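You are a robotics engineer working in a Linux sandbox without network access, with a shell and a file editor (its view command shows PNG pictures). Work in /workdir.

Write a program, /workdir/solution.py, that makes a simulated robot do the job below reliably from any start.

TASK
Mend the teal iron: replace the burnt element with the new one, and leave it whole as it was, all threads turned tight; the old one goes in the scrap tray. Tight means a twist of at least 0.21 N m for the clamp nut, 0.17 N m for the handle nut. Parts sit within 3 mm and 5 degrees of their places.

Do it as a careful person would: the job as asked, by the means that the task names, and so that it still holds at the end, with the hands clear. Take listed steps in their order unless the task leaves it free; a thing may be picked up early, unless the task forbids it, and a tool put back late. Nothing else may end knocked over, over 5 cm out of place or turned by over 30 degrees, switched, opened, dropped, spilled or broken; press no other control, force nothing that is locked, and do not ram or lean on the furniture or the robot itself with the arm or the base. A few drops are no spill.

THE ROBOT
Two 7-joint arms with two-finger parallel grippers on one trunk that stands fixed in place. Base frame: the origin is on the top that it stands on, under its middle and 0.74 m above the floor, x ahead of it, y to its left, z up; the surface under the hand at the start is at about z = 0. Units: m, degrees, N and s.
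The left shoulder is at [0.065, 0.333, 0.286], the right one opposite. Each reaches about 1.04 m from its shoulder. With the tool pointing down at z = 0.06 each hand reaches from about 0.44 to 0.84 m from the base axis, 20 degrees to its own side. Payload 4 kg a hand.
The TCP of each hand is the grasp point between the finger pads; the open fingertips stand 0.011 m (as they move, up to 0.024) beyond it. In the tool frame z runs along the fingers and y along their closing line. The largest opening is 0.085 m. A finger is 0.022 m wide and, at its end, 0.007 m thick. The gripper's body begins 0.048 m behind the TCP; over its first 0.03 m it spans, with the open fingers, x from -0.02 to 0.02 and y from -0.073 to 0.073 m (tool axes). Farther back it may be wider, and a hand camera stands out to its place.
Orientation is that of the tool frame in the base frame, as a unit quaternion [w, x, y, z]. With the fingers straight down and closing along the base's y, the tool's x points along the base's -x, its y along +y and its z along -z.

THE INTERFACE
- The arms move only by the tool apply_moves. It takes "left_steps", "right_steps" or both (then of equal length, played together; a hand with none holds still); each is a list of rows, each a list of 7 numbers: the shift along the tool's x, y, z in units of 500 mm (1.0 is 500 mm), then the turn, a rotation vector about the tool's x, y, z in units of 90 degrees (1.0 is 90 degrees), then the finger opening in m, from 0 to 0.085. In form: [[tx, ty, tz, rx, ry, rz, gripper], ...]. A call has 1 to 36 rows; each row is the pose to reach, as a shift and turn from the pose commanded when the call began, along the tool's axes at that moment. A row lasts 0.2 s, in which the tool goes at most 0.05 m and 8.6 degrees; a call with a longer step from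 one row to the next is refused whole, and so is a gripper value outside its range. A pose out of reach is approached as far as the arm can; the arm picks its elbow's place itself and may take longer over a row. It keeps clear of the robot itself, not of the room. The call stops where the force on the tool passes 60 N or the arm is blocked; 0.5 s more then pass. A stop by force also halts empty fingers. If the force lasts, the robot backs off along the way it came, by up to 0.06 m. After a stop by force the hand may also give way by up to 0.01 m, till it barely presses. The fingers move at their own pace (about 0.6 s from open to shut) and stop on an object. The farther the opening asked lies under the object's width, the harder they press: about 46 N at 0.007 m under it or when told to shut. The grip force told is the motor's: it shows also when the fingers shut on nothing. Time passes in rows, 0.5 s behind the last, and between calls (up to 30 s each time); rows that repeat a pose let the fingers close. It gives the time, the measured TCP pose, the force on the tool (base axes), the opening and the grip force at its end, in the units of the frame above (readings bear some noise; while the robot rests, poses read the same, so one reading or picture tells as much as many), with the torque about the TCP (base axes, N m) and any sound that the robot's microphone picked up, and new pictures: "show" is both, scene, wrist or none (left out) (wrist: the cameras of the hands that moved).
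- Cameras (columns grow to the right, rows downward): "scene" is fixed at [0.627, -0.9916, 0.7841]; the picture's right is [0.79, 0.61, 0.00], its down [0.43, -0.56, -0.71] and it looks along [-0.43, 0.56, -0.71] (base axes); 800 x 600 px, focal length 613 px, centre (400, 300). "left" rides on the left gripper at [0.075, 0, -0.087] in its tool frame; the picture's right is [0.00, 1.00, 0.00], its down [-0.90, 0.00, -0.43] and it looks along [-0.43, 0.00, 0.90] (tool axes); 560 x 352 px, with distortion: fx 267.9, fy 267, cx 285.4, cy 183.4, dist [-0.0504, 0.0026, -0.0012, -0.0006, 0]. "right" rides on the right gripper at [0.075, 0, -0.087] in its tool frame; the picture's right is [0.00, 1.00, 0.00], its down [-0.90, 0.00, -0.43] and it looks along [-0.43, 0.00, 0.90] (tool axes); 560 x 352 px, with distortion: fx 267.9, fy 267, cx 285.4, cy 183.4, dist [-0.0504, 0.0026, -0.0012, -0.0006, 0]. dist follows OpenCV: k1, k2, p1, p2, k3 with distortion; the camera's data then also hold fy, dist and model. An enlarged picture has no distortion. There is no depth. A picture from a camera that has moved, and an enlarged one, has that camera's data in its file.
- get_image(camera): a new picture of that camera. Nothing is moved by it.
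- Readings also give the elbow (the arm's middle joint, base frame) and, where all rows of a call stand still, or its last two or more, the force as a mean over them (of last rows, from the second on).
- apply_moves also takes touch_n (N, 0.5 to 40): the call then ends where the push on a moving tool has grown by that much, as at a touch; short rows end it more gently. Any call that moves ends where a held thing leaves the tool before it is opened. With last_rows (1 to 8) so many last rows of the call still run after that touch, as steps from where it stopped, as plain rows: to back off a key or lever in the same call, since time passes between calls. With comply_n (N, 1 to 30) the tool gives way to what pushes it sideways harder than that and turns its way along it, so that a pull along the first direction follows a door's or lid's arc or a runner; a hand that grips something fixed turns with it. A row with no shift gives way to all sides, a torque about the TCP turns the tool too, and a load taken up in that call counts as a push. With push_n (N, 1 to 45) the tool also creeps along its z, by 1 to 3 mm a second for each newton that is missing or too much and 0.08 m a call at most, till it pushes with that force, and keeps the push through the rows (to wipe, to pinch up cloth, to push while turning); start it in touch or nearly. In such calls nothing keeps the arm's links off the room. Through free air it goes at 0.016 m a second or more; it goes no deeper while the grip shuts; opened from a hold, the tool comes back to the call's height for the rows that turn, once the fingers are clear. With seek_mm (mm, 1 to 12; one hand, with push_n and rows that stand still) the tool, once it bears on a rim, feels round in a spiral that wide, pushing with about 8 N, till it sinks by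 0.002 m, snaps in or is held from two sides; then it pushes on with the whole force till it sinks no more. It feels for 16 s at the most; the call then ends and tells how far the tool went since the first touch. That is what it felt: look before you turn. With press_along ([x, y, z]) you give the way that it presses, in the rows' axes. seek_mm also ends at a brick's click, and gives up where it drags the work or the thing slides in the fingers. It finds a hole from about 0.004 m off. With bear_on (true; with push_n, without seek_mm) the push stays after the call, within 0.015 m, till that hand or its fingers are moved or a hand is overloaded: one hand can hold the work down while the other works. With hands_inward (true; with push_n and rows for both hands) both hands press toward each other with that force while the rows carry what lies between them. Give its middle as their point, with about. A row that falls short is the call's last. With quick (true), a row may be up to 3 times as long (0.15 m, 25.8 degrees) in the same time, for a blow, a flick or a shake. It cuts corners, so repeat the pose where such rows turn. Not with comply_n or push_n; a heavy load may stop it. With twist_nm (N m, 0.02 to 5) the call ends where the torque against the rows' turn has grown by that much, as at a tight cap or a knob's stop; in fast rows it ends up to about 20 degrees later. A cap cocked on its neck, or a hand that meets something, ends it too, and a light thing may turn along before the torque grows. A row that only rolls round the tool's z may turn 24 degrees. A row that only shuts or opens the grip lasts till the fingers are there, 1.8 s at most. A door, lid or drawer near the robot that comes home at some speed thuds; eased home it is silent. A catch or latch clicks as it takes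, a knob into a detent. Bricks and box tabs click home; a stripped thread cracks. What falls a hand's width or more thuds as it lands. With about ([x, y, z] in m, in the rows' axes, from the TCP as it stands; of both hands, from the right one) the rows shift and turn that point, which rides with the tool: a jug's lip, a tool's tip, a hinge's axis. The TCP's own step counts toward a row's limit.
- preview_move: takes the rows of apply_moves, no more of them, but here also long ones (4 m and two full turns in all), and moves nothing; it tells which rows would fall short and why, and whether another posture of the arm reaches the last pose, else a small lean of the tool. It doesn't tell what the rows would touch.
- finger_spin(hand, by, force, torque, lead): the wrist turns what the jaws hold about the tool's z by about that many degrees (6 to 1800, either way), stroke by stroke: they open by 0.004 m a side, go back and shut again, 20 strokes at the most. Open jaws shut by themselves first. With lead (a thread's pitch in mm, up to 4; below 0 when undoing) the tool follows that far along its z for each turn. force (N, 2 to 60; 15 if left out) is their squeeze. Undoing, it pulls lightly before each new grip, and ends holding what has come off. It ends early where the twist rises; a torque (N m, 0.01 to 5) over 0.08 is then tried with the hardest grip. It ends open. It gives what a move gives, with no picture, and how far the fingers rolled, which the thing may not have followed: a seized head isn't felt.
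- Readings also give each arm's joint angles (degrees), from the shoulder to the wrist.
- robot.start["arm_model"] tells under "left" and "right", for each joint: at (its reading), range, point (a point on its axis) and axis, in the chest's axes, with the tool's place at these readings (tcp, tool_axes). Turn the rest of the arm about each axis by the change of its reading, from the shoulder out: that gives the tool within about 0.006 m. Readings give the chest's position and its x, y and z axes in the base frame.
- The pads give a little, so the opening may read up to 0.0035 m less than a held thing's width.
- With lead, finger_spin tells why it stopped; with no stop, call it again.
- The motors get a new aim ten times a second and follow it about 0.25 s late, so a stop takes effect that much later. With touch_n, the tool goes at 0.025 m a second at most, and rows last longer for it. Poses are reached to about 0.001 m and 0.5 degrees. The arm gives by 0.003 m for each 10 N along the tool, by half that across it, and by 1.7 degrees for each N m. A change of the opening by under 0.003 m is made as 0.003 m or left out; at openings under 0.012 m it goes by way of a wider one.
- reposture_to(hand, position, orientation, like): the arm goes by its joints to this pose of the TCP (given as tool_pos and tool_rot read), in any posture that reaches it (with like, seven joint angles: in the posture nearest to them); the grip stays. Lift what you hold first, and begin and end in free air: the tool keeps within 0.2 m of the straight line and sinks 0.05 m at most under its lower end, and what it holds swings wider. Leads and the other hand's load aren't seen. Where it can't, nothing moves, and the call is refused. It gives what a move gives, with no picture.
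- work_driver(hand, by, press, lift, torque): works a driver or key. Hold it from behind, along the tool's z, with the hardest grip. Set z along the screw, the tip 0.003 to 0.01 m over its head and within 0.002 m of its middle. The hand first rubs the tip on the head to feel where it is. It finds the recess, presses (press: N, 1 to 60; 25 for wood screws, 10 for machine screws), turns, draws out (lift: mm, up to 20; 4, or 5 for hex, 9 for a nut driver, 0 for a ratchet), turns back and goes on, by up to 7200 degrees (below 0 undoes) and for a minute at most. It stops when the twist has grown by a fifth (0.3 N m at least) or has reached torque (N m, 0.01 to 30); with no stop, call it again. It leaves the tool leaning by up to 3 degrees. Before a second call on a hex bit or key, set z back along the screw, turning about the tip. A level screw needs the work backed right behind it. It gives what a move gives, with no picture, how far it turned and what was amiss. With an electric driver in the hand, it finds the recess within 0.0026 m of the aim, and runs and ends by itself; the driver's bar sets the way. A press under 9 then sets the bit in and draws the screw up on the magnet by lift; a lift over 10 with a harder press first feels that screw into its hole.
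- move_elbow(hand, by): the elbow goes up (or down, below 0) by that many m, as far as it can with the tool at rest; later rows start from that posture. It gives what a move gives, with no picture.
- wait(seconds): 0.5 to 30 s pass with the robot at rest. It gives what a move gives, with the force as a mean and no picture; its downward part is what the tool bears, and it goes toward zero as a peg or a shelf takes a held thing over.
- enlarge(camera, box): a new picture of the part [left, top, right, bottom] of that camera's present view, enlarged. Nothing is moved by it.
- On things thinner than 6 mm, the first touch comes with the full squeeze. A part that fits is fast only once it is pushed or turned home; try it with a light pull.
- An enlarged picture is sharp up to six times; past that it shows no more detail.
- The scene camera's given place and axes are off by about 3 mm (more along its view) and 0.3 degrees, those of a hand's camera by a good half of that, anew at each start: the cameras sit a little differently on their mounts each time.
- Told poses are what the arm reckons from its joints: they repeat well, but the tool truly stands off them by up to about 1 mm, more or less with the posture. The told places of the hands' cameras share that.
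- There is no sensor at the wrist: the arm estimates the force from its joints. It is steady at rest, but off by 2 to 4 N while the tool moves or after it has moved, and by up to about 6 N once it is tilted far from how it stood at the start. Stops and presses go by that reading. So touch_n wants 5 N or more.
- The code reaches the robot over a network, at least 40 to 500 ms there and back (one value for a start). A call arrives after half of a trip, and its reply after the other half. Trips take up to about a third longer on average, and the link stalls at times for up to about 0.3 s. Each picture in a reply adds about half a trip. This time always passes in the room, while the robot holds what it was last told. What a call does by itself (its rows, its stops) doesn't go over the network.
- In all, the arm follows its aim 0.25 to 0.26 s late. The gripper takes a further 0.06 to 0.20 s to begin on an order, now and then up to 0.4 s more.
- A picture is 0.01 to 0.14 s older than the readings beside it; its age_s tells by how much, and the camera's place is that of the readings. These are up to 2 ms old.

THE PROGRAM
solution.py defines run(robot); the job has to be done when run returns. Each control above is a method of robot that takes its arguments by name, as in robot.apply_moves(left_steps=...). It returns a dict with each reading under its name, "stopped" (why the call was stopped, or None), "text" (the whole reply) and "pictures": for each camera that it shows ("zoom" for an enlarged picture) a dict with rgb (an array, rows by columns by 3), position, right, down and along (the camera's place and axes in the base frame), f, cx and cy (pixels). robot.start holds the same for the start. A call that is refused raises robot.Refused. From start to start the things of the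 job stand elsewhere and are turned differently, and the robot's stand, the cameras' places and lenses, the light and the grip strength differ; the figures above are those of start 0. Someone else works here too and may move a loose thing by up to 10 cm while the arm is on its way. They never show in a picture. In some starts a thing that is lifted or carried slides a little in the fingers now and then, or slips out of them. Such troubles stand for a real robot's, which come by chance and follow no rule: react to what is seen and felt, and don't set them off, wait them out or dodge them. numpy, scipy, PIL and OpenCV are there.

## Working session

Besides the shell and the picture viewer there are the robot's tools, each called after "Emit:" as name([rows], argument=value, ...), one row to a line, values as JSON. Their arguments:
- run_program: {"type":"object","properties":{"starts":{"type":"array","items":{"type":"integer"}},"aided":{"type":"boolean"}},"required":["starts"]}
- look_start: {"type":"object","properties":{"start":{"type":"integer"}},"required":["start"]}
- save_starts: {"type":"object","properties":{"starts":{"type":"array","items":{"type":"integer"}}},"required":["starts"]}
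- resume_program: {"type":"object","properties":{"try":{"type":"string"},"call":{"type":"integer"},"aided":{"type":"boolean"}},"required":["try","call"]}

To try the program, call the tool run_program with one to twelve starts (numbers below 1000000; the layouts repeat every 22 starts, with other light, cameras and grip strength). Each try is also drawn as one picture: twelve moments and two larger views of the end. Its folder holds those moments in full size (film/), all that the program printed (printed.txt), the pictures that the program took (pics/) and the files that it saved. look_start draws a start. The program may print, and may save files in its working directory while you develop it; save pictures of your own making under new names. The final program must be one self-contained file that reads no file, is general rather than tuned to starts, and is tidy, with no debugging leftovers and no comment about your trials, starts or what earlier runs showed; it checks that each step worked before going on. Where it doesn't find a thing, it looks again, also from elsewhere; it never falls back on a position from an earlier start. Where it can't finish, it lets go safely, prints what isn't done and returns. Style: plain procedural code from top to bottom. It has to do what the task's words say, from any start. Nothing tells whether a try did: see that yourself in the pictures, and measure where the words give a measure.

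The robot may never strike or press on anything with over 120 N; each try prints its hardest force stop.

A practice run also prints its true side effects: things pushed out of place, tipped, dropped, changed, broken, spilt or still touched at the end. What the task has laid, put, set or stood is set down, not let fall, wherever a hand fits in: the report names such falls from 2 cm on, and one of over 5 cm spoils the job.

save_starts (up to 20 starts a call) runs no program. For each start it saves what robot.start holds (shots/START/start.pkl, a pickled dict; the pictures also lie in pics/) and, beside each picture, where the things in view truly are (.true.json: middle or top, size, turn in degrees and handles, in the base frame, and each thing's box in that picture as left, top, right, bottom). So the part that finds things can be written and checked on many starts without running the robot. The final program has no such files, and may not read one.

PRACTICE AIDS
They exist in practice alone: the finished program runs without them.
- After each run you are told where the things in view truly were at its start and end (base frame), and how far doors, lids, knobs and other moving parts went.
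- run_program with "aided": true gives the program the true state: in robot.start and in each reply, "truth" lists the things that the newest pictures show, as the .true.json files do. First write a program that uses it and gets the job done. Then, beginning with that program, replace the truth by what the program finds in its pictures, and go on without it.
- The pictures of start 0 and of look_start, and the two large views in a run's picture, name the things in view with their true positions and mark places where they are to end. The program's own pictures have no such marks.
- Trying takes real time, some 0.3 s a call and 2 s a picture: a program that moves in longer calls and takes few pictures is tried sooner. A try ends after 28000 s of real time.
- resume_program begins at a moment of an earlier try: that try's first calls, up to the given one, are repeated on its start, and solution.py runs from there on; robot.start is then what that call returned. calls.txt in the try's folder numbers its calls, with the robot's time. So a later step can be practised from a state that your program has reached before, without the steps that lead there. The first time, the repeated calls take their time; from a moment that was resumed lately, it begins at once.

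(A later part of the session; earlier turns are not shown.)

```bash
cd /workdir && cat src/d_move.py src/f_job.py
```

```text
# ---------------------------------------------------------------- moving

def command(control, **arguments):
    """Call one of the robot's controls and keep its readings."""
    reply = getattr(NOW['robot'], control)(**arguments)
    NOW.update(reply)
    return reply


def tool(hand):
    T = np.eye(4)
    T[:3, :3], T[:3, 3] = Rotation.from_quat(np.roll(NOW[hand + '_tool_rot'], -1)).as_matrix(), NOW[hand + '_tool_pos']
    return T


def follow_hand(hand):
    PLACE[ARM[hand]['part']] = tool(hand) @ np.linalg.inv(ARM[hand]['hold'])


def play(hand, keys, opening=None, **options):
    """Send the poses as rows; tell whether the touch, twist or push that the options ask for ended them."""
    arm = ARM[hand]
    openings = np.broadcast_to(arm['opening'] if opening is None else opening, len(keys))
    for first in range(0, len(keys), 36):
        batch, before = np.array(keys[first:first + 36]), arm['told']
        T = np.linalg.inv(matrices(before)) @ matrices(batch)
        rows = np.c_[T[:, :3, 3] / 0.5, Rotation.from_matrix(T[:, :3, :3]).as_rotvec(degrees=True) / 90,
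                     openings[first:first + 36]]
        reply = command('apply_moves', **{hand + '_steps': rows.tolist()}, **options)
        short = 'out of reach' in reply['text']
        arm.update(told=batch[-1], opening=rows[-1, 6])
        if "row's line" in reply['text']:
            way, gone = batch[-1] - before, NOW[hand + '_tool_pos'] - before[:3]
            arm['told'] = before + way * (gone @ way[:3]) / (way[:3] @ way[:3] + 1e-12)
        elif reply['stopped'] or short or 'push_n' in options:
            arm['told'] = numbers(tool(hand), batch[len(batch) // 2])
        empty = NOW[hand + '_gripper_width'] < 0.008 or NOW[hand + '_grasp_force'] < 12
        if arm['hold'] is not None and (empty or '(%s hand): the held thing left' % hand in reply['text']):
            follow_hand(hand)
            arm['hold'] = None
            raise Dropped('the %s has slipped out of the fingers' % arm['part'])
        if 'left the tool' in reply['text'] and not options:
            return glide(hand, keys[-1:], opening=openings[-1])
        if short or reply['stopped'] and not options:
            raise Trouble('the %s hand was stopped: %s' % (hand, reply['stopped'] or 'out of reach'))
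        if reply['stopped']:
            return True
    return False


def glide(hand, keys, step=0.025, turn=7, opening=None, **options):
    return play(hand, divided(np.array([[ARM[hand]['told'], *keys]]), step, turn)[0, 1:], opening, **options)


def set_fingers(hand, opening):
    play(hand, [ARM[hand]['told']], opening)


def feel(hand, goal, step=0.02, force=6, near=0.):
    """Go toward a pose till the hand meets something, and give the way that is left.

    Farther off than near, a touch counts only if it is felt twice at the same place."""
    left = np.inf
    while glide(hand, [goal], step, touch_n=force):
        before, left = left, np.linalg.norm((goal - ARM[hand]['told'])[:3])
        if left < near or before - left < 0.0015:
            return left
    return 0.


def push(hand, force, **options):
    """Press straight down with that force."""
    down = matrices(ARM[hand]['told'])[2, :3] * -1
    play(hand, [ARM[hand]['told']] * 5, push_n=force, press_along=down.tolist(), **options)


def swing(hand, goal, halvings=2):
    """Go straight in the joints to a posture; a long way goes in halves."""
    start, T = joints(hand), forward(hand, goal[None])[0][0]
    try:
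        reply = command('reposture_to', hand=hand, position=T[:3, 3].tolist(), like=np.degrees(goal).tolist(),
                        orientation=np.roll(Rotation.from_matrix(T[:3, :3]).as_quat(), 1).tolist())
    except NOW['robot'].Refused as refusal:
        if not halvings:
            raise Trouble('the %s arm finds no way: %s' % (hand, refusal))
        swing(hand, (start + goal) / 2, halvings - 1)
        return swing(hand, goal, halvings - 1)
    ARM[hand]['told'] = numbers(tool(hand) if reply['stopped'] else T)
    if reply['stopped']:
        raise Trouble('the %s arm was stopped: %s' % (hand, reply['stopped']))


def rolled(hand, angle):
    """Turn the last joint alone, if the robot lets it; tell whether it did."""
    try:
        swing(hand, np.r_[joints(hand)[:6], angle], 0)
    except Trouble:
        return False
    return True


def travel(hand, posture):
    """Go to a posture through free air, planning anew wherever the arm has left the planned way."""
    far, way = OTHER[hand], [posture] if np.abs(joints(hand) - posture).max() > 0.03 else []
    for _ in range(20):
        if not way:
            return
        cloud = eased(hand, obstacles(hand, other=(joints(far), ARM[far]['opening'])))
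        if not joint_line_clear(hand, joints(hand), way[0], cloud):
            way = plan_travel(hand, posture, cloud)
        swing(hand, way.pop(0))
    raise Trouble('the %s arm does not get there' % hand)


def rest(hand):
    if np.abs(joints(hand) - ARM[hand]['rest']).max() > 0.2:
        travel(hand, ARM[hand]['rest'])


def begin(route, opening, alone=True):
    """Bring a hand to the first pose of its route, with the other one out of the way."""
    hand = route['hand']
    if alone:
        rest(OTHER[hand])
    travel(hand, route['posture'])
    ARM[hand]['told'] = numbers(matrices(ARM[hand]['told']), route['keys'][0])
    glide(hand, route['keys'][:1], opening=opening)

# ---------------------------------------------------------------- handling the parts

def come_clear(hand):
    """Take the empty hand straight up; one that leans far is drawn back first."""
    told = ARM[hand]['told']
    if told[2] < 0.165:
        if abs(told[4]) > 57:
            feel(hand, numbers(matrices(told) @ pose(z=-0.045), told))
        glide(hand, [hovering(ARM[hand]['told'])], 0.02)


def come_down(hand, goal):
    glide(hand, [raised(goal, ARM[hand]['told'][2] - goal[2])])
    if feel(hand, goal) > 0.001:
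        raise Trouble('the %s hand met something on its way down' % hand)


def check_grip(name, hand):
    widths = (GRIP[name][2], 0.016) if 'element' in name else (GRIP[name][2],)
    if min(abs(NOW[hand + '_gripper_width'] - width) for width in widths) > 0.004:
        raise Trouble('the fingers did not close on the %s' % name)


def grasp(name, hand):
    set_fingers(hand, 0)
    check_grip(name, hand)


def release(name, hand):
    follow_hand(hand)
    ARM[hand]['hold'] = None
    set_fingers(hand, GRIP[name][3])


def approach(name, route, alone=True):
    """Look at a part from above and come down round it; tell whether it still lay where the route begins."""
    hand, keys, before = route['hand'], route['keys'], PLACE[name]
    begin(route, GRIP[name][3], alone)
    if not sighted(name, hand):
        locate(name)
    if apart(before, PLACE[name]) > 0.005:
        return False
    grip = numbers(PLACE[name] @ route['hold'], keys[1])
    keys[:3] += grip - keys[1]
    come_down(hand, grip)
    return True


def take(name, route):
    grasp(name, route['hand'])
    ARM[route['hand']].update(hold=route['hold'], part=name)


def line_up(hand, goal):
    """Bring the held part to a pose exactly, as the arm falls a little short of what it is told."""
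    for _ in range(4):
        follow_hand(hand)
        told, now = ARM[hand]['told'], PLACE[ARM[hand]['part']]
        if apart(now, goal) > 0.0003:
            glide(hand, [numbers(goal @ np.linalg.inv(now) @ matrices(told), told)] * 2, 0.01)


def lift(name, route):
    if feel(route['hand'], route['keys'][2], force=10) > 0.002:
        raise Stuck('the %s does not come up' % name)
    FITTED.discard(name)


def part_plate(route):
    """Take the plate off the burnt element, which clings to it unless the fingertips bear on it."""
    hand, keys = route['hand'], route['keys']
    feel(hand, raised(keys[1], -0.009), 0.002, 5, near=0.009)
    take('plate', route)
    lower = tool(hand)[2, 3] - keys[1][2]
    keys[:] = raised(keys, lower)
    ARM[hand]['hold'] = route['hold'] = pose(z=lower) @ route['hold']
    glide(hand, [raised(keys[1], 0.022)])
    follow_hand(hand)
    if element_clings(hand):
        lay_down('plate', hand, keys[1])
        raise Trouble('the burnt element clings to the plate')
    lift('plate', route)


def lay_down(name, hand, goal):
    """Lower a part till it touches, and let go of it there."""
    if feel(hand, raised(goal, 0.012)) or not feel(hand, raised(goal, -0.008), 0.002, near=0.012):
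        follow_hand(hand)
        AVOID.append(moved(PLACE[name], SKIN[name]))
        raise Trouble('the %s found no rest where it should' % name)
    release(name, hand)


def slide_on(name, hand):
    """Lower a part along the studs or the spindle till it is home, and let go of it there."""
    home = seat(name)
    if name in ROUND:
        home[:3, :3] = pose(yaw=numbers(PLACE[name])[3])[:3, :3]
    tips = SPINDLE_TOP if name in ('knob', 'clamp nut') else STUD_TOP
    line_up(hand, pose(z=tips + 0.006 - home[2, 3]) @ home)
    for seek in (2, 4, 0):
        follow_hand(hand)
        feel(hand, raised(ARM[hand]['told'], home[2, 3] - PLACE[name][2, 3] - 0.005), 0.003, near=0.008)
        follow_hand(hand)
        slid = PLACE[name][2, 3] - home[2, 3] > 0.003 and check_hold(hand)
        if PLACE[name][2, 3] - home[2, 3] < (0.0055 if name == 'knob' else 0.003):
            release(name, hand)
            PLACE[name] = home
            FITTED.add(name)
            SPOT.pop(name, None)
            return
        if slid or not seek:
            break
        push(hand, 8, seek_mm=seek)
    raise Trouble('the %s does not go home' % name)


def press_knob(hand):
    """Press the knob home with the shut fingers."""
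    told = ARM[hand]['told']
    top = pose(*PLACE['knob'][:2, 3], SEAT['knob'][2, 3] + SOLIDS['knob'][0][2], *told[3:])
    goal = numbers(top @ pose(0.011 * np.clip(-told[4] / 5, -1, 1), z=-finger_end(0)), told)
    glide(hand, [raised(told, 0.028), raised(goal, 0.012)])
    set_fingers(hand, 0)
    for _ in range(3):
        feel(hand, raised(goal, -0.004), 0.002, near=0.01)
        before = tool(hand)[2, 3]
        push(hand, 45)
        home = 'snap' in NOW['text'] or 0.0012 < before - tool(hand)[2, 3] < 0.005 or before < goal[2] + 0.0005
        glide(hand, [raised(goal, 0.012)])
        if home:
            return set_fingers(hand, GRIP['knob'][3])
    raise Trouble('the knob does not snap home')


def deliver(name, route):
    """Carry a lifted part to the end of its route and leave it there."""
    hand, keys, goal = route['hand'], route['keys'], route['goal']
    glide(hand, keys[3:5])
    slid = check_hold(hand)
    if in_tray(name, goal):
        before = PLACE['tray']
        if not sighted('tray', hand) or apart(before, PLACE['tray']) > 0.005:
            raise Trouble('the tray is not where it was')
    if over_iron(name, goal):
        if slid:
            raise Trouble('the %s has slid in the fingers' % name)
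        slide_on(name, hand)
        if name == 'knob':
            press_knob(hand)
        return come_clear(hand)
    down = numbers(goal @ ARM[hand]['hold'], keys[5]) if slid else keys[5]
    glide(hand, [raised(down, keys[4][2] - down[2])])
    lay_down(name, hand, down)
    PLACE[name] = goal
    come_clear(hand)
    if not sighted(name, hand):
        locate(name)


def set_down(hand):
    """Lay what a hand holds on a free spot, or back on the iron if it has not left the studs."""
    name = ARM[hand]['part']
    check_hold(hand)
    if name not in FITTED:
        spots, cost = free_spots(name)
        routes = (plan_carry(hand, name, [spots[k]], hold=ARM[hand]['hold']) for k in np.argsort(cost)[:400:8])
        route = next(filter(None, routes), None)
        if route and not feel(hand, route['keys'][2], force=10):
            glide(hand, route['keys'][3:5])
    follow_hand(hand)
    feel(hand, raised(ARM[hand]['told'], -0.01 - PLACE[name][2, 3]), 0.004)
    release(name, hand)


def free_hands():
    """After trouble: lay down what is still held, and take both hands up."""
    for hand in HANDS * 2:
        try:
            if ARM[hand]['hold'] is not None:
                set_down(hand)
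            elif ARM[hand]['opening'] == 0:
                set_fingers(hand, min(WIDE, NOW[hand + '_gripper_width'] + 0.012))
            come_clear(hand)
        except Trouble as trouble:
            print(trouble)


def recover(trouble):
    """Get ready for another go, unless this step has gone wrong too often."""
    NOW['troubles'] += 1
    if NOW['troubles'] > 12:
        raise trouble
    print('Trying again, as %s.' % trouble)
    free_hands()


def attempt(name, route):
    """One go at moving a part along its route; if that fails, find out where the part is."""
    hand = route['hand']
    try:
        if over_iron(name, route['goal']):
            begin(dict(route, posture=route['last'], keys=route['keys'][6:]), GRIP[name][3])
            if not sighted('sole', hand):
                raise Trouble('the studs are not where they were')
        if 'helper' in route:
            pull_knob(route)
        elif not approach(name, route):
            return
        elif name == 'plate' and at_home(name) and 'burnt element' in FITTED:
            part_plate(route)
        else:
            take(name, route)
            lift(name, route)
        deliver(name, route)
    except Trouble as trouble:
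        recover(trouble)
        if in_tray(name, route['goal']):
            locate('tray')
        locate(name)
        if isinstance(trouble, Stuck) and name in PITCH:
            undo(name, 2)


def plan_route(name, target):
    if not upright(PLACE[name]):
        goals = righting_goals(name)
    elif target == 'bench':
        return persistently(plan_knob) if name == 'knob' and at_home(name) else persistently(plan_parking, name)
    else:
        goals = tray_goals() if target == 'tray' else [seat(name)]
    return goals and (persistently(plan_move, name, goals) or persistently(plan_staging, name, goals))


def clear_way(name, target):
    """Lay another part elsewhere if it is what keeps this one from its target; tell whether there was one."""
    loose = [other for other in SEAT if other != name and other not in FITTED and not in_tray(other, PLACE[other])]
    for other in sorted(loose, key=lambda other: np.linalg.norm((PLACE[other] - PLACE[name])[:2, 3]))[:4]:
        T = PLACE.pop(other)
        route = plan_route(name, target)
        PLACE[other] = T
        if route:
            keep_free(name, route)
            SPOT.pop(other, None)
            route = persistently(plan_parking, other)
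            if route:
                attempt(other, route)
                return True
    return False


def arrived(name, target):
    if target == 'bench':
        return name not in FITTED and upright(PLACE[name]) and PLACE[name][2, 3] < (0.05 if name == 'plate' else 0.003)
    return in_tray(name, PLACE[name]) if target == 'tray' else at_home(name)


def bring(name, target):
    """Bring a part to the bench, the tray or the iron, however many goes that takes."""
    for _ in range(15):
        if arrived(name, target):
            NOW['troubles'] = 0
            return
        route = plan_route(name, target)
        if route:
            attempt(name, route)
        elif not clear_way(name, target):
            raise Trouble('the %s has no way to the %s' % (name, target))
    raise Trouble('the %s is not on the %s' % (name, target))


def pull_knob(route):
    """Pull the knob off its spindle while the other hand holds the iron down by its hood."""
    hand, helper = route['hand'], route['helper']
    far = helper['hand']
    begin(helper, helper['opening'])
    glide(far, helper['keys'][1:], 0.015)
    try:
        if not feel(far, raised(helper['keys'][1], -0.012), 0.002, near=0.012):
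            raise Trouble('the %s hand did not find the hood' % far)
        push(far, 45, bear_on=True)
        if not approach('knob', route, alone=False):
            raise Trouble('the knob is not where it was')
        take('knob', route)
        for force in (36, 8):
            if not glide(hand, [raised(route['keys'][1], 0.035)], 0.002, touch_n=force):
                break
        lift('knob', route)
    finally:
        glide(far, helper['keys'][::-1], 0.015)
    rest(far)


# ---------------------------------------------------------------- threads

def come_to_nut(name, way):
    """Plan the strokes for a nut, and grip it ready for the first."""
    strokes = persistently(plan_strokes, name, way)
    if not strokes:
        raise Trouble('no room to turn the %s' % name)
    hand = strokes['hand']
    begin(strokes, GRIP[name][3])
    if not sighted(name, hand):
        raise Trouble('the %s is not where it was' % name)
    come_down(hand, round_nut(name, strokes['spins'][:1], strokes['lean'])[0])
    grasp(name, hand)
    return strokes


def leave_nut(name, hand):
    set_fingers(hand, GRIP[name][3])
    come_clear(hand)


def regrip(name, strokes):
    """Let go of the nut, roll back to where the strokes begin, and grip it again."""
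    hand, first = strokes['hand'], strokes['spins'][0]
    told = ARM[hand]['told']
    back = list(round_nut(name, np.linspace(told[3], first, int(abs(told[3] - first) / ROLL) + 2), strokes['lean']))
    play(hand, [told, *back, back[-1]], [GRIP[name][3]] * (len(back) + 1) + [0])
    check_grip(name, hand)


def stroke(name, strokes, press=0., **options):
    """Turn the gripped nut, following its thread; give the turns made and whether the twist ended them."""
    hand, (first, last) = strokes['hand'], strokes['spins'][[0, -1]]
    spins = np.linspace(first, last, int(abs(last - first) / ROLL) + 2)
    height = PLACE[name][2, 3] - SEAT[name][2, 3]
    rise = np.clip(height + PITCH[name] * (spins - first) / 360, 0, (TURNS + 0.3) * PITCH[name]) - height
    keys = round_nut(name, spins, strokes['lean']) + np.outer(rise - press * (spins != first), [0, 0, 1, 0, 0, 0])
    stopped = play(hand, keys[1:], **options)
    at = int(np.argmin(np.abs(spins - ARM[hand]['told'][3])))
    PLACE[name] = pose(z=rise[at]) @ PLACE[name]
    regrip(name, strokes)
    return abs(spins[at] - first) / 360, stopped


def room_for_stroke(name, strokes):
    """Whether the arm, whose elbow wanders from stroke to stroke, can make one more."""
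    hand = strokes['hand']
    path = round_nut(name, np.r_[strokes['spins'], strokes['spins'][-2::-1]], strokes['lean'])
    return (abs(joints(hand)[2]) < 1.2
            and first_clear(hand, [path], GRIP[name][3], obstacles(hand, [name]), joints(hand)) is not None)


def undo(name, turns):
    while turns > 0:
        try:
            strokes, room = come_to_nut(name, 1), True
            while turns > 0 and room:
                turns -= stroke(name, strokes)[0]
                room = room_for_stroke(name, strokes)
            leave_nut(name, strokes['hand'])
        except Trouble as trouble:
            recover(trouble)


def tighten(name):
    """Run a nut down till three strokes in a row end at a twist well above the one asked for; tell whether it did."""
    turns, stops = 0, 0
    while stops < 3 and turns < 2 * TURNS:
        try:
            strokes, room = come_to_nut(name, -1), True
            while stops < 3 and turns < 2 * TURNS and room:
                twist = 0.3 if turns < TURNS + 2 else 0.25
                made, stopped = stroke(name, strokes, 0.0008 * (turns < 1.2), twist_nm=twist)
                turns, stops = turns + made, stops + 1 if stopped else 0
                room = room_for_stroke(name, strokes)
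            leave_nut(name, strokes['hand'])
        except Trouble as trouble:
            recover(trouble)
    return stops >= 3 and turns > TURNS - 1.5


def unscrew(name):
    undo(name, TURNS + 1)
    bring(name, 'bench')


def screw_on(name):
    """Put a nut on and turn it tight; one that has not found its thread is taken off and put on anew."""
    for _ in range(3):
        bring(name, 'iron')
        if tighten(name):
            PLACE[name] = pose(*PLACE[name][:2, 3], SEAT[name][2, 3])
            return
        unscrew(name)
    raise Trouble('the %s does not run down its thread' % name)


# ---------------------------------------------------------------- the job

def make_room():
    """Keep a spot for each part, and first lay the new element elsewhere if it would not get to the iron else."""
    for _ in range(3):
        if keep_spots():
            return
        kept = dict(SPOT)
        SPOT.clear()
        route = plan_staging('new element', [seat('new element')])
        SPOT.update(kept)
        if not route or apart(route['goal'], PLACE['new element']) < 0.02:
            return
        attempt('new element', route)


def run(robot):
    NOW.update(robot.start, robot=robot, jitter=0, backward=False, care=1, troubles=0)
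    for hand in HANDS:
        mount = np.linalg.inv(tool(hand)) @ camera_pose(robot.start['pictures'][hand])
        ARM[hand] = dict(read_arm(robot.start, hand), told=numbers(tool(hand)), opening=WIDE, hold=None, part=None,
                         mount=mount, shift=np.zeros(3))
    parts = list(SEAT)[:7]
    left = ['take the %s off' % name for name in parts] + ['scrap the burnt element']
    left += ['fit the %s' % name for name in ['new element'] + parts[::-1]]
    try:
        survey()
        make_room()
        for name in parts:
            if name in PITCH:
                unscrew(name)
            else:
                bring(name, 'bench')
            left.pop(0)
        bring('burnt element', 'tray')
        left.pop(0)
        for name in ['new element'] + parts[::-1]:
            if name in PITCH:
                screw_on(name)
            else:
                bring(name, 'iron')
            left.pop(0)
        for hand in HANDS:
            rest(hand)
        print('The iron is mended.')
    except (Trouble, robot.Refused) as trouble:
        print('Stopped, as %s. Not done: %s.' % (trouble, '; '.join(left)))
        free_hands()
```

```bash
cd /workdir && cat src/e_see.py
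```

```text
# ---------------------------------------------------------------- seeing

def camera_pose(picture):
    T = np.eye(4)
    T[:3] = np.array([picture[key] for key in ('right', 'down', 'along', 'position')]).T
    return T


def pixels(view, points):
    local = moved(np.linalg.inv(view['pose']), points)
    return local[..., :2] / np.maximum(local[..., 2:], 0.01) * view['f'] + view['centre']


def view_through(picture, T):
    """A camera at T with the lens that took a picture."""
    centre, size = np.array([picture['cx'], picture['cy']]), np.array(picture['rgb'].shape[1::-1])
    return dict(pose=T, f=picture['f'], centre=centre, size=size)


def snapshot(camera, points=None, margin=0.02):
    """An enlarged, and so undistorted, picture of the points, or of all that the camera sees."""
    first = NOW['robot'].start['pictures'][camera]
    view = view_through(first, tool(camera) @ ARM[camera]['mount'] if camera in HANDS else camera_pose(first))
    size = view['size']
    low, high = np.zeros(2), size
    if points is not None:
        seen = pixels(view, (points[:, None] + margin * np.r_[np.eye(3), -np.eye(3)]).reshape(-1, 3))
        low, high = np.clip(seen.min(0), 0, size), np.clip(seen.max(0), 0, size)
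    half = size / 2 * max(((high - low) / size).max(), 1 / 6)
    middle = np.clip((low + high) / 2, half, size - half)
    box = np.r_[middle - half, middle + half].round().astype(int).tolist()
    picture = command('enlarge', camera=camera, box=box)['pictures']['zoom']
    T = camera_pose(picture)
    if camera in HANDS:
        T[:3, 3] += tool(camera)[:3, :3] @ ARM[camera]['shift']
    return dict(view_through(picture, T), camera=camera, rgb=picture['rgb'], screens=screens())


def screens():
    """What may hide an edge from a camera: the hands and the parts, each with its pose, prisms and margin."""
    found = [(name, T, LOOKS[name][0], 0.0008) for name, T in PLACE.items() if name in SEAT or name == 'sole']
    for hand in HANDS:
        prisms = [(slab(a[0], b[0], (b[1] - a[1]) / 2, v=(a[1] + b[1]) / 2)[::10], a[2], b[2])
                  for a, b in hand_boxes(NOW[hand + '_gripper_width'])[:7]]
        found.append((hand, tool(hand), prisms, 0.0005))
    return found


def rim(outline, z, step=0.0025):
    """An edge round an outline, as rows of a point and the edge's direction there."""
    points, directions = spaced(outline, step)
    return np.c_[at_height(points, z), at_height(directions, 0)]


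def hole(radius, u, z, v=0.):
    return rim(disc(radius, u, v), z, 0.0012)


def line(a, b, step=0.0025):
    way = np.subtract(b, a)
    points = np.linspace(a, b, int(np.linalg.norm(way) / step) + 3)[1:-1]
    return np.c_[points, np.tile(way / np.linalg.norm(way), (len(points), 1))]


def walls(outline):
    """The outward normals of an outline's sides, and the corners at which they begin."""
    sides = np.roll(outline, -1, 0) - outline
    real = np.linalg.norm(sides, axis=1) > 1e-6
    return sides[real, ::-1] * [1, -1] / np.linalg.norm(sides[real], axis=1)[:, None], outline[real]


def shaded(eye, points, prisms, margin):
    """Which points lie behind any of the prisms, grown by the margin, as seen from the eye."""
    behind = np.zeros(len(points), bool)
    for outline, bottom, top in prisms:
        normals, starts = walls(outline)
        levels = np.r_[(normals * starts).sum(1), -bottom, top] + margin
        normals = np.r_[at_height(normals, 0), [[0, 0, -1], [0, 0, 1]]]
        a, b = normals @ eye - levels, points @ normals.T - levels
        crossing = a / (a - b + 1e-12)
        enters = np.where(a > 0, np.where(b < 0, crossing, 2), 0).max(1)
        behind |= enters < np.where((a <= 0) & (b > 0), crossing, 1).min(1)
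    return behind


def edges(name, eye):
    """The edges of a thing that an eye sees, all in the thing's own frame."""
    prisms, marks = LOOKS[name]
    found = list(marks)
    for outline, bottom, top in prisms:
        normals, starts = walls(outline)
        facing = ((eye[:2] - starts) * normals).sum(1) > 0
        found += [line([*corner, bottom], [*corner, top]) for corner in starts[facing != np.roll(facing, 1)]]
    found = np.concatenate(found)
    return found[~shaded(eye, found[:, :3], prisms, -0.0002)]


def edges_in(view, name, T):
    """The edges of a thing at T that are in the picture and behind nothing else."""
    eye = view['pose'][None, :3, 3]
    found = edges(name, moved(np.linalg.inv(T), eye)[0])
    points = moved(T, found[:, :3])
    at = pixels(view, points)
    shown = ((at > 3) & (at < view['size'] - 4)).all(1)
    for other, frame, prisms, margin in view['screens']:
        if other != name and (name in SKIN or other in HANDS):
            back = np.linalg.inv(frame)
            shown[shown] = ~shaded(moved(back, eye)[0], moved(back, points[shown]), prisms, margin)
    return found[shown]


def slopes(view, blur):
    """For each pixel, how strong an edge passes there and its doubled angle's cosine and sine times that."""
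    blur = 2 ** (round(2 * np.log2(np.clip(blur, 0.7, 8))) / 2)
    if blur not in view:
        image = cv2.GaussianBlur(np.sqrt(view['rgb'].astype(np.float32) / 255 + 0.02), (0, 0), blur)
        x, y = (cv2.Sobel(image, -1, *way) * (blur * 0.31) for way in ((1, 0), (0, 1)))
        view[blur] = np.stack([x * x + y * y, x * x - y * y, 2 * x * y], -1).mean(2)
    return view[blur]


def drawn(view, found, T):
    """Where edges show in a picture for each pose T, and their normals there."""
    at = pixels(view, moved(T, found[:, :3]))
    along = pixels(view, moved(T, found[:, :3] + 0.001 * found[:, 3:])) - at
    return at, along[..., ::-1] * [1, -1] / (np.linalg.norm(along, axis=-1, keepdims=True) + 1e-9)


def across(field, at, normal):
    """The strength of the picture's edges at those pixels, and how much of it lies across the normals."""
    at = at.astype(np.float32).reshape(-1, *at.shape[-2:])
    total, cosine, sine = np.moveaxis(cv2.remap(field, at, None, cv2.INTER_LINEAR), -1, 0)
    return total, cosine * (normal[..., 0] ** 2 - normal[..., 1] ** 2) + sine * 2 * normal[..., 0] * normal[..., 1]


def pixel_size(view, T):
    return np.linalg.norm(T[:3, 3] - view['pose'][:3, 3]) / view['f']


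def support(view, found, T, blur):
    """For each pose T, the sum of how well the picture bears out each edge point: 1 at best, 0 by chance."""
    field = slopes(view, blur / pixel_size(view, T[len(T) // 2]))
    sums = []
    for some in np.array_split(T, len(T) // 2000 + 1):
        total, agreeing = across(field, *drawn(view, found, some))
        sums.append((agreeing / (total + FAINT ** 2)).sum(1))
    return np.concatenate(sums)


def refine(views, name, T, spread, reach, frame=None):
    """Draw a thing's pose onto the edges that lie within reach; spread tells how freely, along the frame's axes."""
    frame = pose(*T[:3, 3]) if frame is None else frame
    back, change = np.linalg.inv(frame) @ T, np.zeros(6)
    for reach in np.geomspace(reach, 0.0005, 7):
        poses = frame @ matrices((change + 0.01 * np.eye(7, 6, -1)) * spread) @ back
        rows, wants = [np.eye(6)], [-change]
        for view in views:
            found = edges_in(view, name, poses[0])
            if len(found):
                size = pixel_size(view, poses[0])
                at, normal = drawn(view, found, poses)
                width = max(reach / size, 1.5)
                offsets = np.linspace(-1.5 * width, 1.5 * width, 41)
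                field = slopes(view, max(width / 4, 0.00015 / size))
                agreeing = across(field, at[0] + offsets[:, None, None] * normal[0], normal[0])[1]
                strength = np.sqrt(np.maximum(agreeing, 0))
                peak = (strength >= np.roll(strength, 1, 0)) & (strength >= np.roll(strength, -1, 0))
                worth = (peak * strength / (strength + FAINT) * np.exp(-(offsets[:, None] / width) ** 2))[1:-1]
                weight = worth.max(0) * size / max(0.0005, size)
                rows.append(weight[:, None] * ((at[1:] - at[0]) * normal[0]).sum(2).T / 0.01)
                wants.append(weight * offsets[1:-1][worth.argmax(0)])
        change += np.linalg.lstsq(np.concatenate(rows), np.concatenate(wants), rcond=None)[0]
    return frame @ matrices(change * spread) @ back


def merit(views, name, T):
    """How well the pictures bear out a thing at T; the less of it they show, the less that can be."""
    found = [edges_in(view, name, T) for view in views]
    total = sum(support(view, some, T[None], 0.0003)[0] for view, some in zip(views, found) if len(some))
    return total / (sum(map(len, found)) + sum(map(len, LOOKS[name][1])) / 20)


def looks(prisms, *marks):
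    """A thing's prisms and its edges: their rims, and the marks."""
    return prisms, [rim(outline, z) for outline, bottom, top in prisms for z in (bottom, top)] + list(marks)


def stacked(*names):
    """The looks of parts as they sit on the iron."""
    prisms, marks = [], []
    for name in names:
        shift = SEAT[name][:3, 3] if name in SEAT else np.zeros(3)
        prisms += [(outline + shift[:2], bottom + shift[2], top + shift[2]) for outline, bottom, top in LOOKS[name][0]]
        marks += [mark + np.r_[shift, 0, 0, 0] for mark in LOOKS[name][1]]
    return prisms, marks


# How freely a fit moves a thing that lies on the level, hangs level, lies askew or has slid in the fingers.
LEVEL = np.array([0.003, 0.003, 0, 2, 0, 0])
HANGING = np.array([0.003, 0.003, 0.002, 2, 0, 0])
ASKEW = np.array([0.005, 0.005, 0.005, 5, 5, 5])
SLID = np.array([0.002, 0.001, 0.002, 1, 2, 0.5])
FAINT = 0.025       # the contrast at which an edge counts half
BAR = slab(-0.074, 0.074, 0.0144, 0.0125)
NUT_LOOKS = looks([(disc(0.01195), 0, 0.014)], hole(0.0037, 0, 0.014))
ELEMENT_LOOKS = looks(ELEMENT, hole(0.0038, -STUD, 0.003), hole(0.0038, STUD, 0.003), hole(0.00485, 0, 0.003),
                      hole(0.0028, -0.0765, 0.023, 0.01), hole(0.0028, -0.0765, 0.023, -0.01))
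LOOKS = {
    'rear nut': NUT_LOOKS, 'front nut': NUT_LOOKS, 'burnt element': ELEMENT_LOOKS, 'new element': ELEMENT_LOOKS,
    'handle': ([(BAR, 0.04, 0.0572)] + [(disc(0.0128, u), 0.004, 0.04) for u in (-STUD, STUD)]
               + [(disc(0.0158, u), 0, 0.003) for u in (-STUD, STUD)],
               [rim(BAR, 0.04), rim(BAR, 0.0572)] + [hole(0.00445, u, z) for u in (-STUD, STUD) for z in (0, 0.058)]
               + [rim(disc(0.0158, u), 0.0005, 0.0018) for u in (-STUD, STUD)]),
    'knob': looks([(disc(0.0177), 0, 0.014)]),
    'hood': ([(SOLIDS['hood'][0][0], 0, 0.002), (boat(-0.088, 0.104, 0.05), 0.002, 0.028), SOLIDS['hood'][1]],
             [rim(SOLIDS['hood'][0][0], 0.001, 0.005), *(rim(SOLIDS['hood'][1][0], z) for z in (0.046, 0.034)),
              hole(0.0043, -STUD, 0.046), hole(0.0043, STUD, 0.046), hole(0.0054, 0, 0.046)]),
    'clamp nut': looks([(disc(0.01347), 0, 0.013)], hole(0.0049, 0, 0.013)),
    'plate': looks(SOLIDS['plate'], hole(0.0041, -STUD, 0.011), hole(0.0041, STUD, 0.011), hole(0.0051, 0, 0.011)),
    'sole': ([SOLIDS['sole'][0], (disc(0.0025), 0.016, SPINDLE_TOP), *SOLIDS['sole'][2:]],
             [rim(boat(-0.0935, 0.1152, 0.0557), 0.016), rim(disc(0.0018), SPINDLE_TOP, 0.0007),
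              rim(disc(0.00185, -STUD), STUD_TOP, 0.0005), rim(disc(0.00185, STUD), STUD_TOP, 0.0005)]),
    'jig': looks([(slab(-0.1215, 0.13, 0.08), 0, 0.008)]),
    'tray': looks([(slab(-0.107, 0.107, 0.057, 0.012), 0, 0.022)]),
    'leaflet': ([], [line(a, b, 0.006) for a, b in zip(LEAFLET, np.roll(LEAFLET, 1, 0))]),
}
LOOKS['nuts'] = stacked('rear nut', 'front nut')
LOOKS['iron'] = stacked('jig', 'hood', 'handle', 'rear nut', 'front nut')


def around(T, reach, turn, step):
    """A grid of poses, shifted and turned from T in the level."""
    shifts, yaws = (np.arange(-(span // by), span // by + 1) * by for span, by in ((reach, step), (turn, 800 * step)))
    poses = np.tile(matrices(np.outer(yaws, [0, 0, 0, 1, 0, 0])) @ T, (len(shifts), len(shifts), 1, 1, 1))
    poses[..., :3, 3] = T[:3, 3] + np.stack(np.meshgrid(shifts, shifts, [0]), -1)
    return poses.reshape(-1, 4, 4)


def likeliest(view, found, poses, blur, count):
    """A few of the poses, all well apart, that a picture bears out best; the worst are sifted out on few edges."""
    at = pixels(view, poses[:, :3, 3])
    poses = poses[((at > -0.2 * view['size']) & (at < 1.2 * view['size'])).all(1)]
    for points, kept in ((24, 6000), (150, 400)):
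        if len(poses) and len(found):
            poses = poses[np.argsort(-support(view, found[::len(found) // points + 1], poses, blur))[:kept]]
    best = []
    for T in poses:
        if len(best) < count and all(apart(T, other) > 4 * blur for other in best):
            best.append(T)
    return best


def best_fit(views, name, poses):
    return max(((merit(views, name, T), T) for T in poses), key=lambda fit: fit[0], default=(0, None))


def fitted(view, name, T, reach=0.006, turn=4, spread=LEVEL):
    """The pose near T that fits a picture best, and how well."""
    step = max(reach / 6, 0.0005)
    starts = likeliest(view, edges_in(view, name, T), around(T, reach, turn * (name not in ROUND), step), step / 2, 2)
    spread = spread * [1, 1, 1, name not in ROUND, 1, 1]
    return best_fit([view], name, [refine([view], name, start, spread, 2 * step) for start in starts] or [T])


def fitted_in_air(view, name, T, height, reach, turn, spread):
    """The same for a thing that may also be higher or lower by about that height."""
    poses = [fitted(view, name, pose(z=z) @ T, reach, turn, spread)[1] for z in (-height, 0, height)]
    return best_fit([view], name, poses)


def fitted_in_hand(view, name, T):
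    """The same for a held part, which may have slid along the pads or swung between them."""
    level = fitted_in_air(view, name, T, 0.002, 0.003, 1, HANGING)
    frame, slides = tool(view['camera']), np.arange(-0.012, 0.0121, 0.001)
    grid = np.stack(np.meshgrid(slides, [0], slides, [0], np.arange(-12, 13, 1.5), [0]), -1).reshape(-1, 6)
    starts = likeliest(view, edges_in(view, name, T), frame @ matrices(grid) @ np.linalg.inv(frame) @ T, 0.0006, 3)
    slid = best_fit([view], name, [refine([view], name, start, SLID, 0.002, frame) for start in starts])
    return slid if slid[0] > level[0] + 0.08 else level


def searched(view, name, T, reach, turn=180):
    """Some poses within reach of T, and lying as it does, at which a picture may show a thing."""
    found = edges(name, moved(np.linalg.inv(T), T[None, :3, 3] + [0, 0, 2])[0])
    step = 0.003 if name in ROUND else 0.005
    return likeliest(view, found, around(T, reach, turn * (name not in ROUND), step), step / 2, 4)


def teal_mask(view):
    red, green, blue = np.moveaxis(cv2.GaussianBlur(view['rgb'].astype(np.float32), (0, 0), 1), -1, 0)
    return ((green > 1.25 * red + 4) & (blue > 0.6 * green) & (blue < 1.2 * green)).astype(np.uint8)


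def iron_in(view):
    """The pose of the whole iron on its jig that a picture bears out best, and how well."""
    spots = np.stack(np.meshgrid(np.arange(-0.3, 0.95, 0.008), np.arange(-0.95, 0.95, 0.008), [0]), -1)[:, :, 0]
    bar, teal, scored = at_height([[u, 0] for u in np.linspace(-0.04, 0.04, 5)], 0.113), teal_mask(view), []
    for yaw in range(0, 360, 8):
        seen = (pixels(view, spots + point).astype(np.float32) for point in moved(pose(yaw=yaw), bar))
        some = spots[sum(cv2.remap(teal, at, None, cv2.INTER_NEAREST) for at in seen) >= 4]
        for cell in np.unique(some // 0.2, axis=0):
            poses = matrices([[*spot, yaw, 0, 0] for spot in some[(some // 0.2 == cell).all(1)]])
            found = edges('iron', moved(np.linalg.inv(poses[0]), view['pose'][None, :3, 3])[0])[::4]
            scores = support(view, found, poses, 0.003) / len(found)
            scored.append((scores.max(), poses[scores.argmax()]))
    starts = [T for _, T in sorted(scored, key=lambda fit: -fit[0])[:6]]
    return best_fit([view], 'iron', [refine([view], 'iron', T, LEVEL * 4, 0.008) for T in starts])


# ---------------------------------------------------------------- finding the things

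def note(name, T):
    """Keep a thing's pose; the parts on the iron go along with its sole."""
    for part in FITTED if name == 'sole' else ():
        PLACE[part] = T @ np.linalg.inv(PLACE['sole']) @ PLACE[part]
    PLACE[name] = T


def close_up(hand, name, T):
    return snapshot(hand, moved(T, SKIN[name]))


def sighted(name, hand):
    """Look at a thing where it should be; tell whether it is there, and note just how it lies.

    A part that sits on both studs is placed best by them."""
    if name not in ROUND and at_home(name):
        PLACE[name] = seat(name)
        name = 'sole'
    view = close_up(hand, name, PLACE[name])
    score, T = fitted(view, name, PLACE[name], *((0.003, 1.5) if name == 'sole' else ()))
    if score < (0.2 if name == 'sole' else 0.36):
        return False
    note(name, T)
    return True


def check_hold(hand):
    """Look at how a part hangs in the fingers; tell whether it has slid there."""
    follow_hand(hand)
    name = ARM[hand]['part']
    if name in ROUND:
        return False
    before = PLACE[name]
    score, T = fitted_in_hand(close_up(hand, name, before), name, before)
    if score > 0.36:
        PLACE[name], ARM[hand]['hold'] = T, np.linalg.inv(T) @ tool(hand)
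    return score <= 0.36 or apart(before, T) > 0.0045


def element_clings(hand):
    """Whether the burnt element has come up with the plate."""
    name, rise = 'burnt element', PLACE['plate'][2, 3] - SEAT['plate'][2, 3]
    view = close_up(hand, name, PLACE[name])
    lying, lifted = (fitted(view, name, pose(z=z) @ PLACE[name], 0.003, 1, HANGING)[0] for z in (0, rise))
    return lifted > lying


def lookouts(point):
    """Points of the bench, first the one given, and a wide picture of each from above."""
    others = moved(PLACE['jig'], at_height([[0.16, 0], [-0.16, 0], [0, 0.14], [0.2, 0.2], [-0.2, 0.2], [0, -0.1]], 0))
    others = sorted(others, key=lambda other: np.linalg.norm(other - point))
    for count, spot in enumerate([point] * 3 + others):
        routes = (plan_view(hand, spot, far, 120 * count) for far in (0.4, 0.34, 0.48) for hand in by_reach(spot))
        route = next(filter(None, routes), None)
        if route:
            begin(route, WIDE)
            yield spot, snapshot(route['hand'])


def resting(name, spot, thorough):
    """The ways in which a thing may lie at a spot: on the bench, or else up on something."""
    yaw = numbers(PLACE[name])[3]
    if name not in SEAT:
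        return [pose(*spot[:2], 0, yaw)]
    ways = itertools.product((0, 90, 180) if name == 'handle' else (0,), (0, 0.02, 0.046, 0.075) if thorough else (0,))
    return [pose(*spot[:2], z, yaw) @ lying(name, roll) for roll, z in ways]


def tipped(view, name, T):
    """Poses that a picture shows much as it does T, but with the thing tipped one way or another."""
    pivot = pose(z=SKIN[name][:, 2].max() - 0.009)
    ray = (view['pose'] - T @ pivot)[:3, 3]
    rolls = range(0, 360, 20) if name == 'handle' else (0, 12, -12, 25, -25)
    for pitch, roll in itertools.product((0, 8, -8), rolls):
        U = T @ pivot @ pose(roll=-numbers(T)[5]) @ pose(pitch=pitch, roll=roll) @ np.linalg.inv(pivot)
        sunk = moved(T, SKIN[name])[:, 2].min() - moved(U, SKIN[name])[:, 2].min()
        yield pose(*ray * sunk / ray[2]) @ U


def settled(view, name, T):
    """The pose near T that fits a picture best, and how well: a level one, unless the thing clearly lies askew."""
    level = fitted(view, name, T)
    if name in ROUND or name not in SEAT:
        return level
    askew = [fitted(view, name, U, 0.012, 2, ASKEW) for U in tipped(view, name, level[1])]
    fits = [level] + [(score - 0.06, U) for score, U in askew if apart(U, level[1]) > 0.005]
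    return max(fits, key=lambda fit: fit[0])


def locate(name):
    """Search the bench for a thing; the longer that takes, the poorer a fit will do."""
    best = 0, None
    for count, (spot, view) in enumerate(lookouts(PLACE[name][:3, 3] * [1, 1, 0])):
        rough = [T for way in resting(name, spot, count > 0) for T in searched(view, name, way, 0.16)]
        fits = [fitted(view, name, pose(z=TRAY_FLOOR * (name in SEAT and in_tray(name, T))) @ T) for T in rough]
        for _, T in sorted(fits, key=lambda fit: -fit[0])[:2]:
            best = max(best, settled(close_up(view['camera'], name, T), name, T), key=lambda fit: fit[0])
        if name in SEAT and np.linalg.norm((spot - PLACE['sole'][:3, 3])[:2]) < 0.1:
            score, T = fitted(close_up(view['camera'], name, seat(name)), name, seat(name), 0.003, 1.5, HANGING)
            best = max(best, (score + 0.12, T), key=lambda fit: fit[0])
        if best[0] > max(0.54 - 0.05 * count, 0.36):
            turned = name == 'handle' and best[1][:3, 0] @ PLACE[name][:3, 0] < 0
            note(name, best[1] @ pose(yaw=180 * turned))
            if name in SEAT:
                (FITTED.add if over_iron(name, PLACE[name]) else FITTED.discard)(name)
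            return
    raise Trouble('the %s is nowhere to be seen' % name)


def find_iron():
    """Look for the iron with every camera, and then as each wrist rolls round."""
    rolling = itertools.product(HANDS, (-2.4, -0.8, 0.8, 2.4))
    for camera, roll in [('scene', None), ('left', None), ('right', None), *rolling]:
        if roll:
            rolled(camera, roll)
        score, T = iron_in(snapshot(camera))
        if score > 0.41:
            return T
    raise Trouble('the iron is nowhere to be seen')


def find_leaflet():
    """Look for the leaflet that stands between the iron and the wall."""
    guess, views, starts = PLACE['jig'] @ pose(0, 0.3), [], []
    from_hands = (view for _, view in lookouts((guess @ pose(0, -0.1, 0.12))[:3, 3]))
    for view in itertools.chain([snapshot('scene')], from_hands):
        views.append(view)
        starts += searched(view, 'leaflet', guess, 0.16, 24)
        score, T = best_fit(views, 'leaflet', [refine(views, 'leaflet', T, LEVEL * 4, 0.008) for T in starts])
        if score > 0.5 - 0.04 * len(views):
            return T
    raise Trouble('the leaflet is nowhere to be seen')


def calibrate(hand):
    """Find how far a hand's camera sits from where it is told, by looking at the nuts as the wrist rolls."""
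    top = PLACE['sole'] @ pose(z=STUD_TOP)
    options = [[numbers(top @ pose(0, 0, 0, yaw, lean, 180) @ pose(z=-0.09))]
               for lean in range(0, 55, 9) for yaw in range(0, 360, 20)]
    for _ in range(6):
        found = first_clear(hand, options, WIDE, obstacles(hand))
        if not found:
            break
        begin(dict(hand=hand, posture=found[1], keys=options[found[0]]), WIDE)
        note('sole', fitted(snapshot(hand), 'iron', PLACE['sole'], 0.03)[1])
        options, posture, sights = options[found[0] + 3:], joints(hand), []
        for roll in np.linspace(-2.5, 2.5, 6) * (1 if posture[6] < 0 else -1):
            q = np.r_[posture[:6], roll]
            if joint_line_clear(hand, joints(hand), q, obstacles(hand)) and rolled(hand, roll):
                view = snapshot(hand, moved(PLACE['sole'], at_height([[-STUD, 0], [STUD, 0]], STUD_TOP)), 0.03)
                score, T = fitted_in_air(view, 'nuts', PLACE['sole'], 0.004, 0.012, 2, HANGING * 2)
                if score > 0.4:
                    sights.append((tool(hand)[:3, :3], T))
        if len(sights) > 2:
            terms = np.concatenate([np.c_[-turn, np.eye(3, 2)] for turn, _ in sights])
            seen = np.concatenate([T[:3, 3] for _, T in sights])
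            answer = np.linalg.lstsq(terms, seen, rcond=None)[0]
            if np.abs(terms @ answer - seen).max() < 0.002:
                ARM[hand]['shift'] += answer[:3]
                note('sole', pose(*answer[3:], 0, np.mean([numbers(T, numbers(top))[3] for _, T in sights])))
                return
    raise Trouble('the %s camera gets no clear sight of the nuts' % hand)


def survey():
    """Find the iron and all that stands round it."""
    PLACE['sole'] = PLACE['jig'] = PLACE['kits'] = PLACE['backdrop'] = find_iron()
    for name in list(SEAT)[:-1]:
        PLACE[name] = PLACE['sole'] @ SEAT[name]
        FITTED.add(name)
    for hand in HANDS:
        ARM[hand]['rest'] = rest_posture(hand)
    for hand in HANDS:
        rest(hand)
    PLACE['leaflet'] = find_leaflet()
    for hand in by_reach(PLACE['sole'][:3, 3])[::-1]:
        calibrate(hand)
    PLACE['jig'] = PLACE['kits'] = PLACE['backdrop'] = PLACE['sole']
    for name, along in (('tray', -0.2), ('new element', 0.2)):
        PLACE[name] = PLACE['jig'] @ pose(along)
        locate(name)
```

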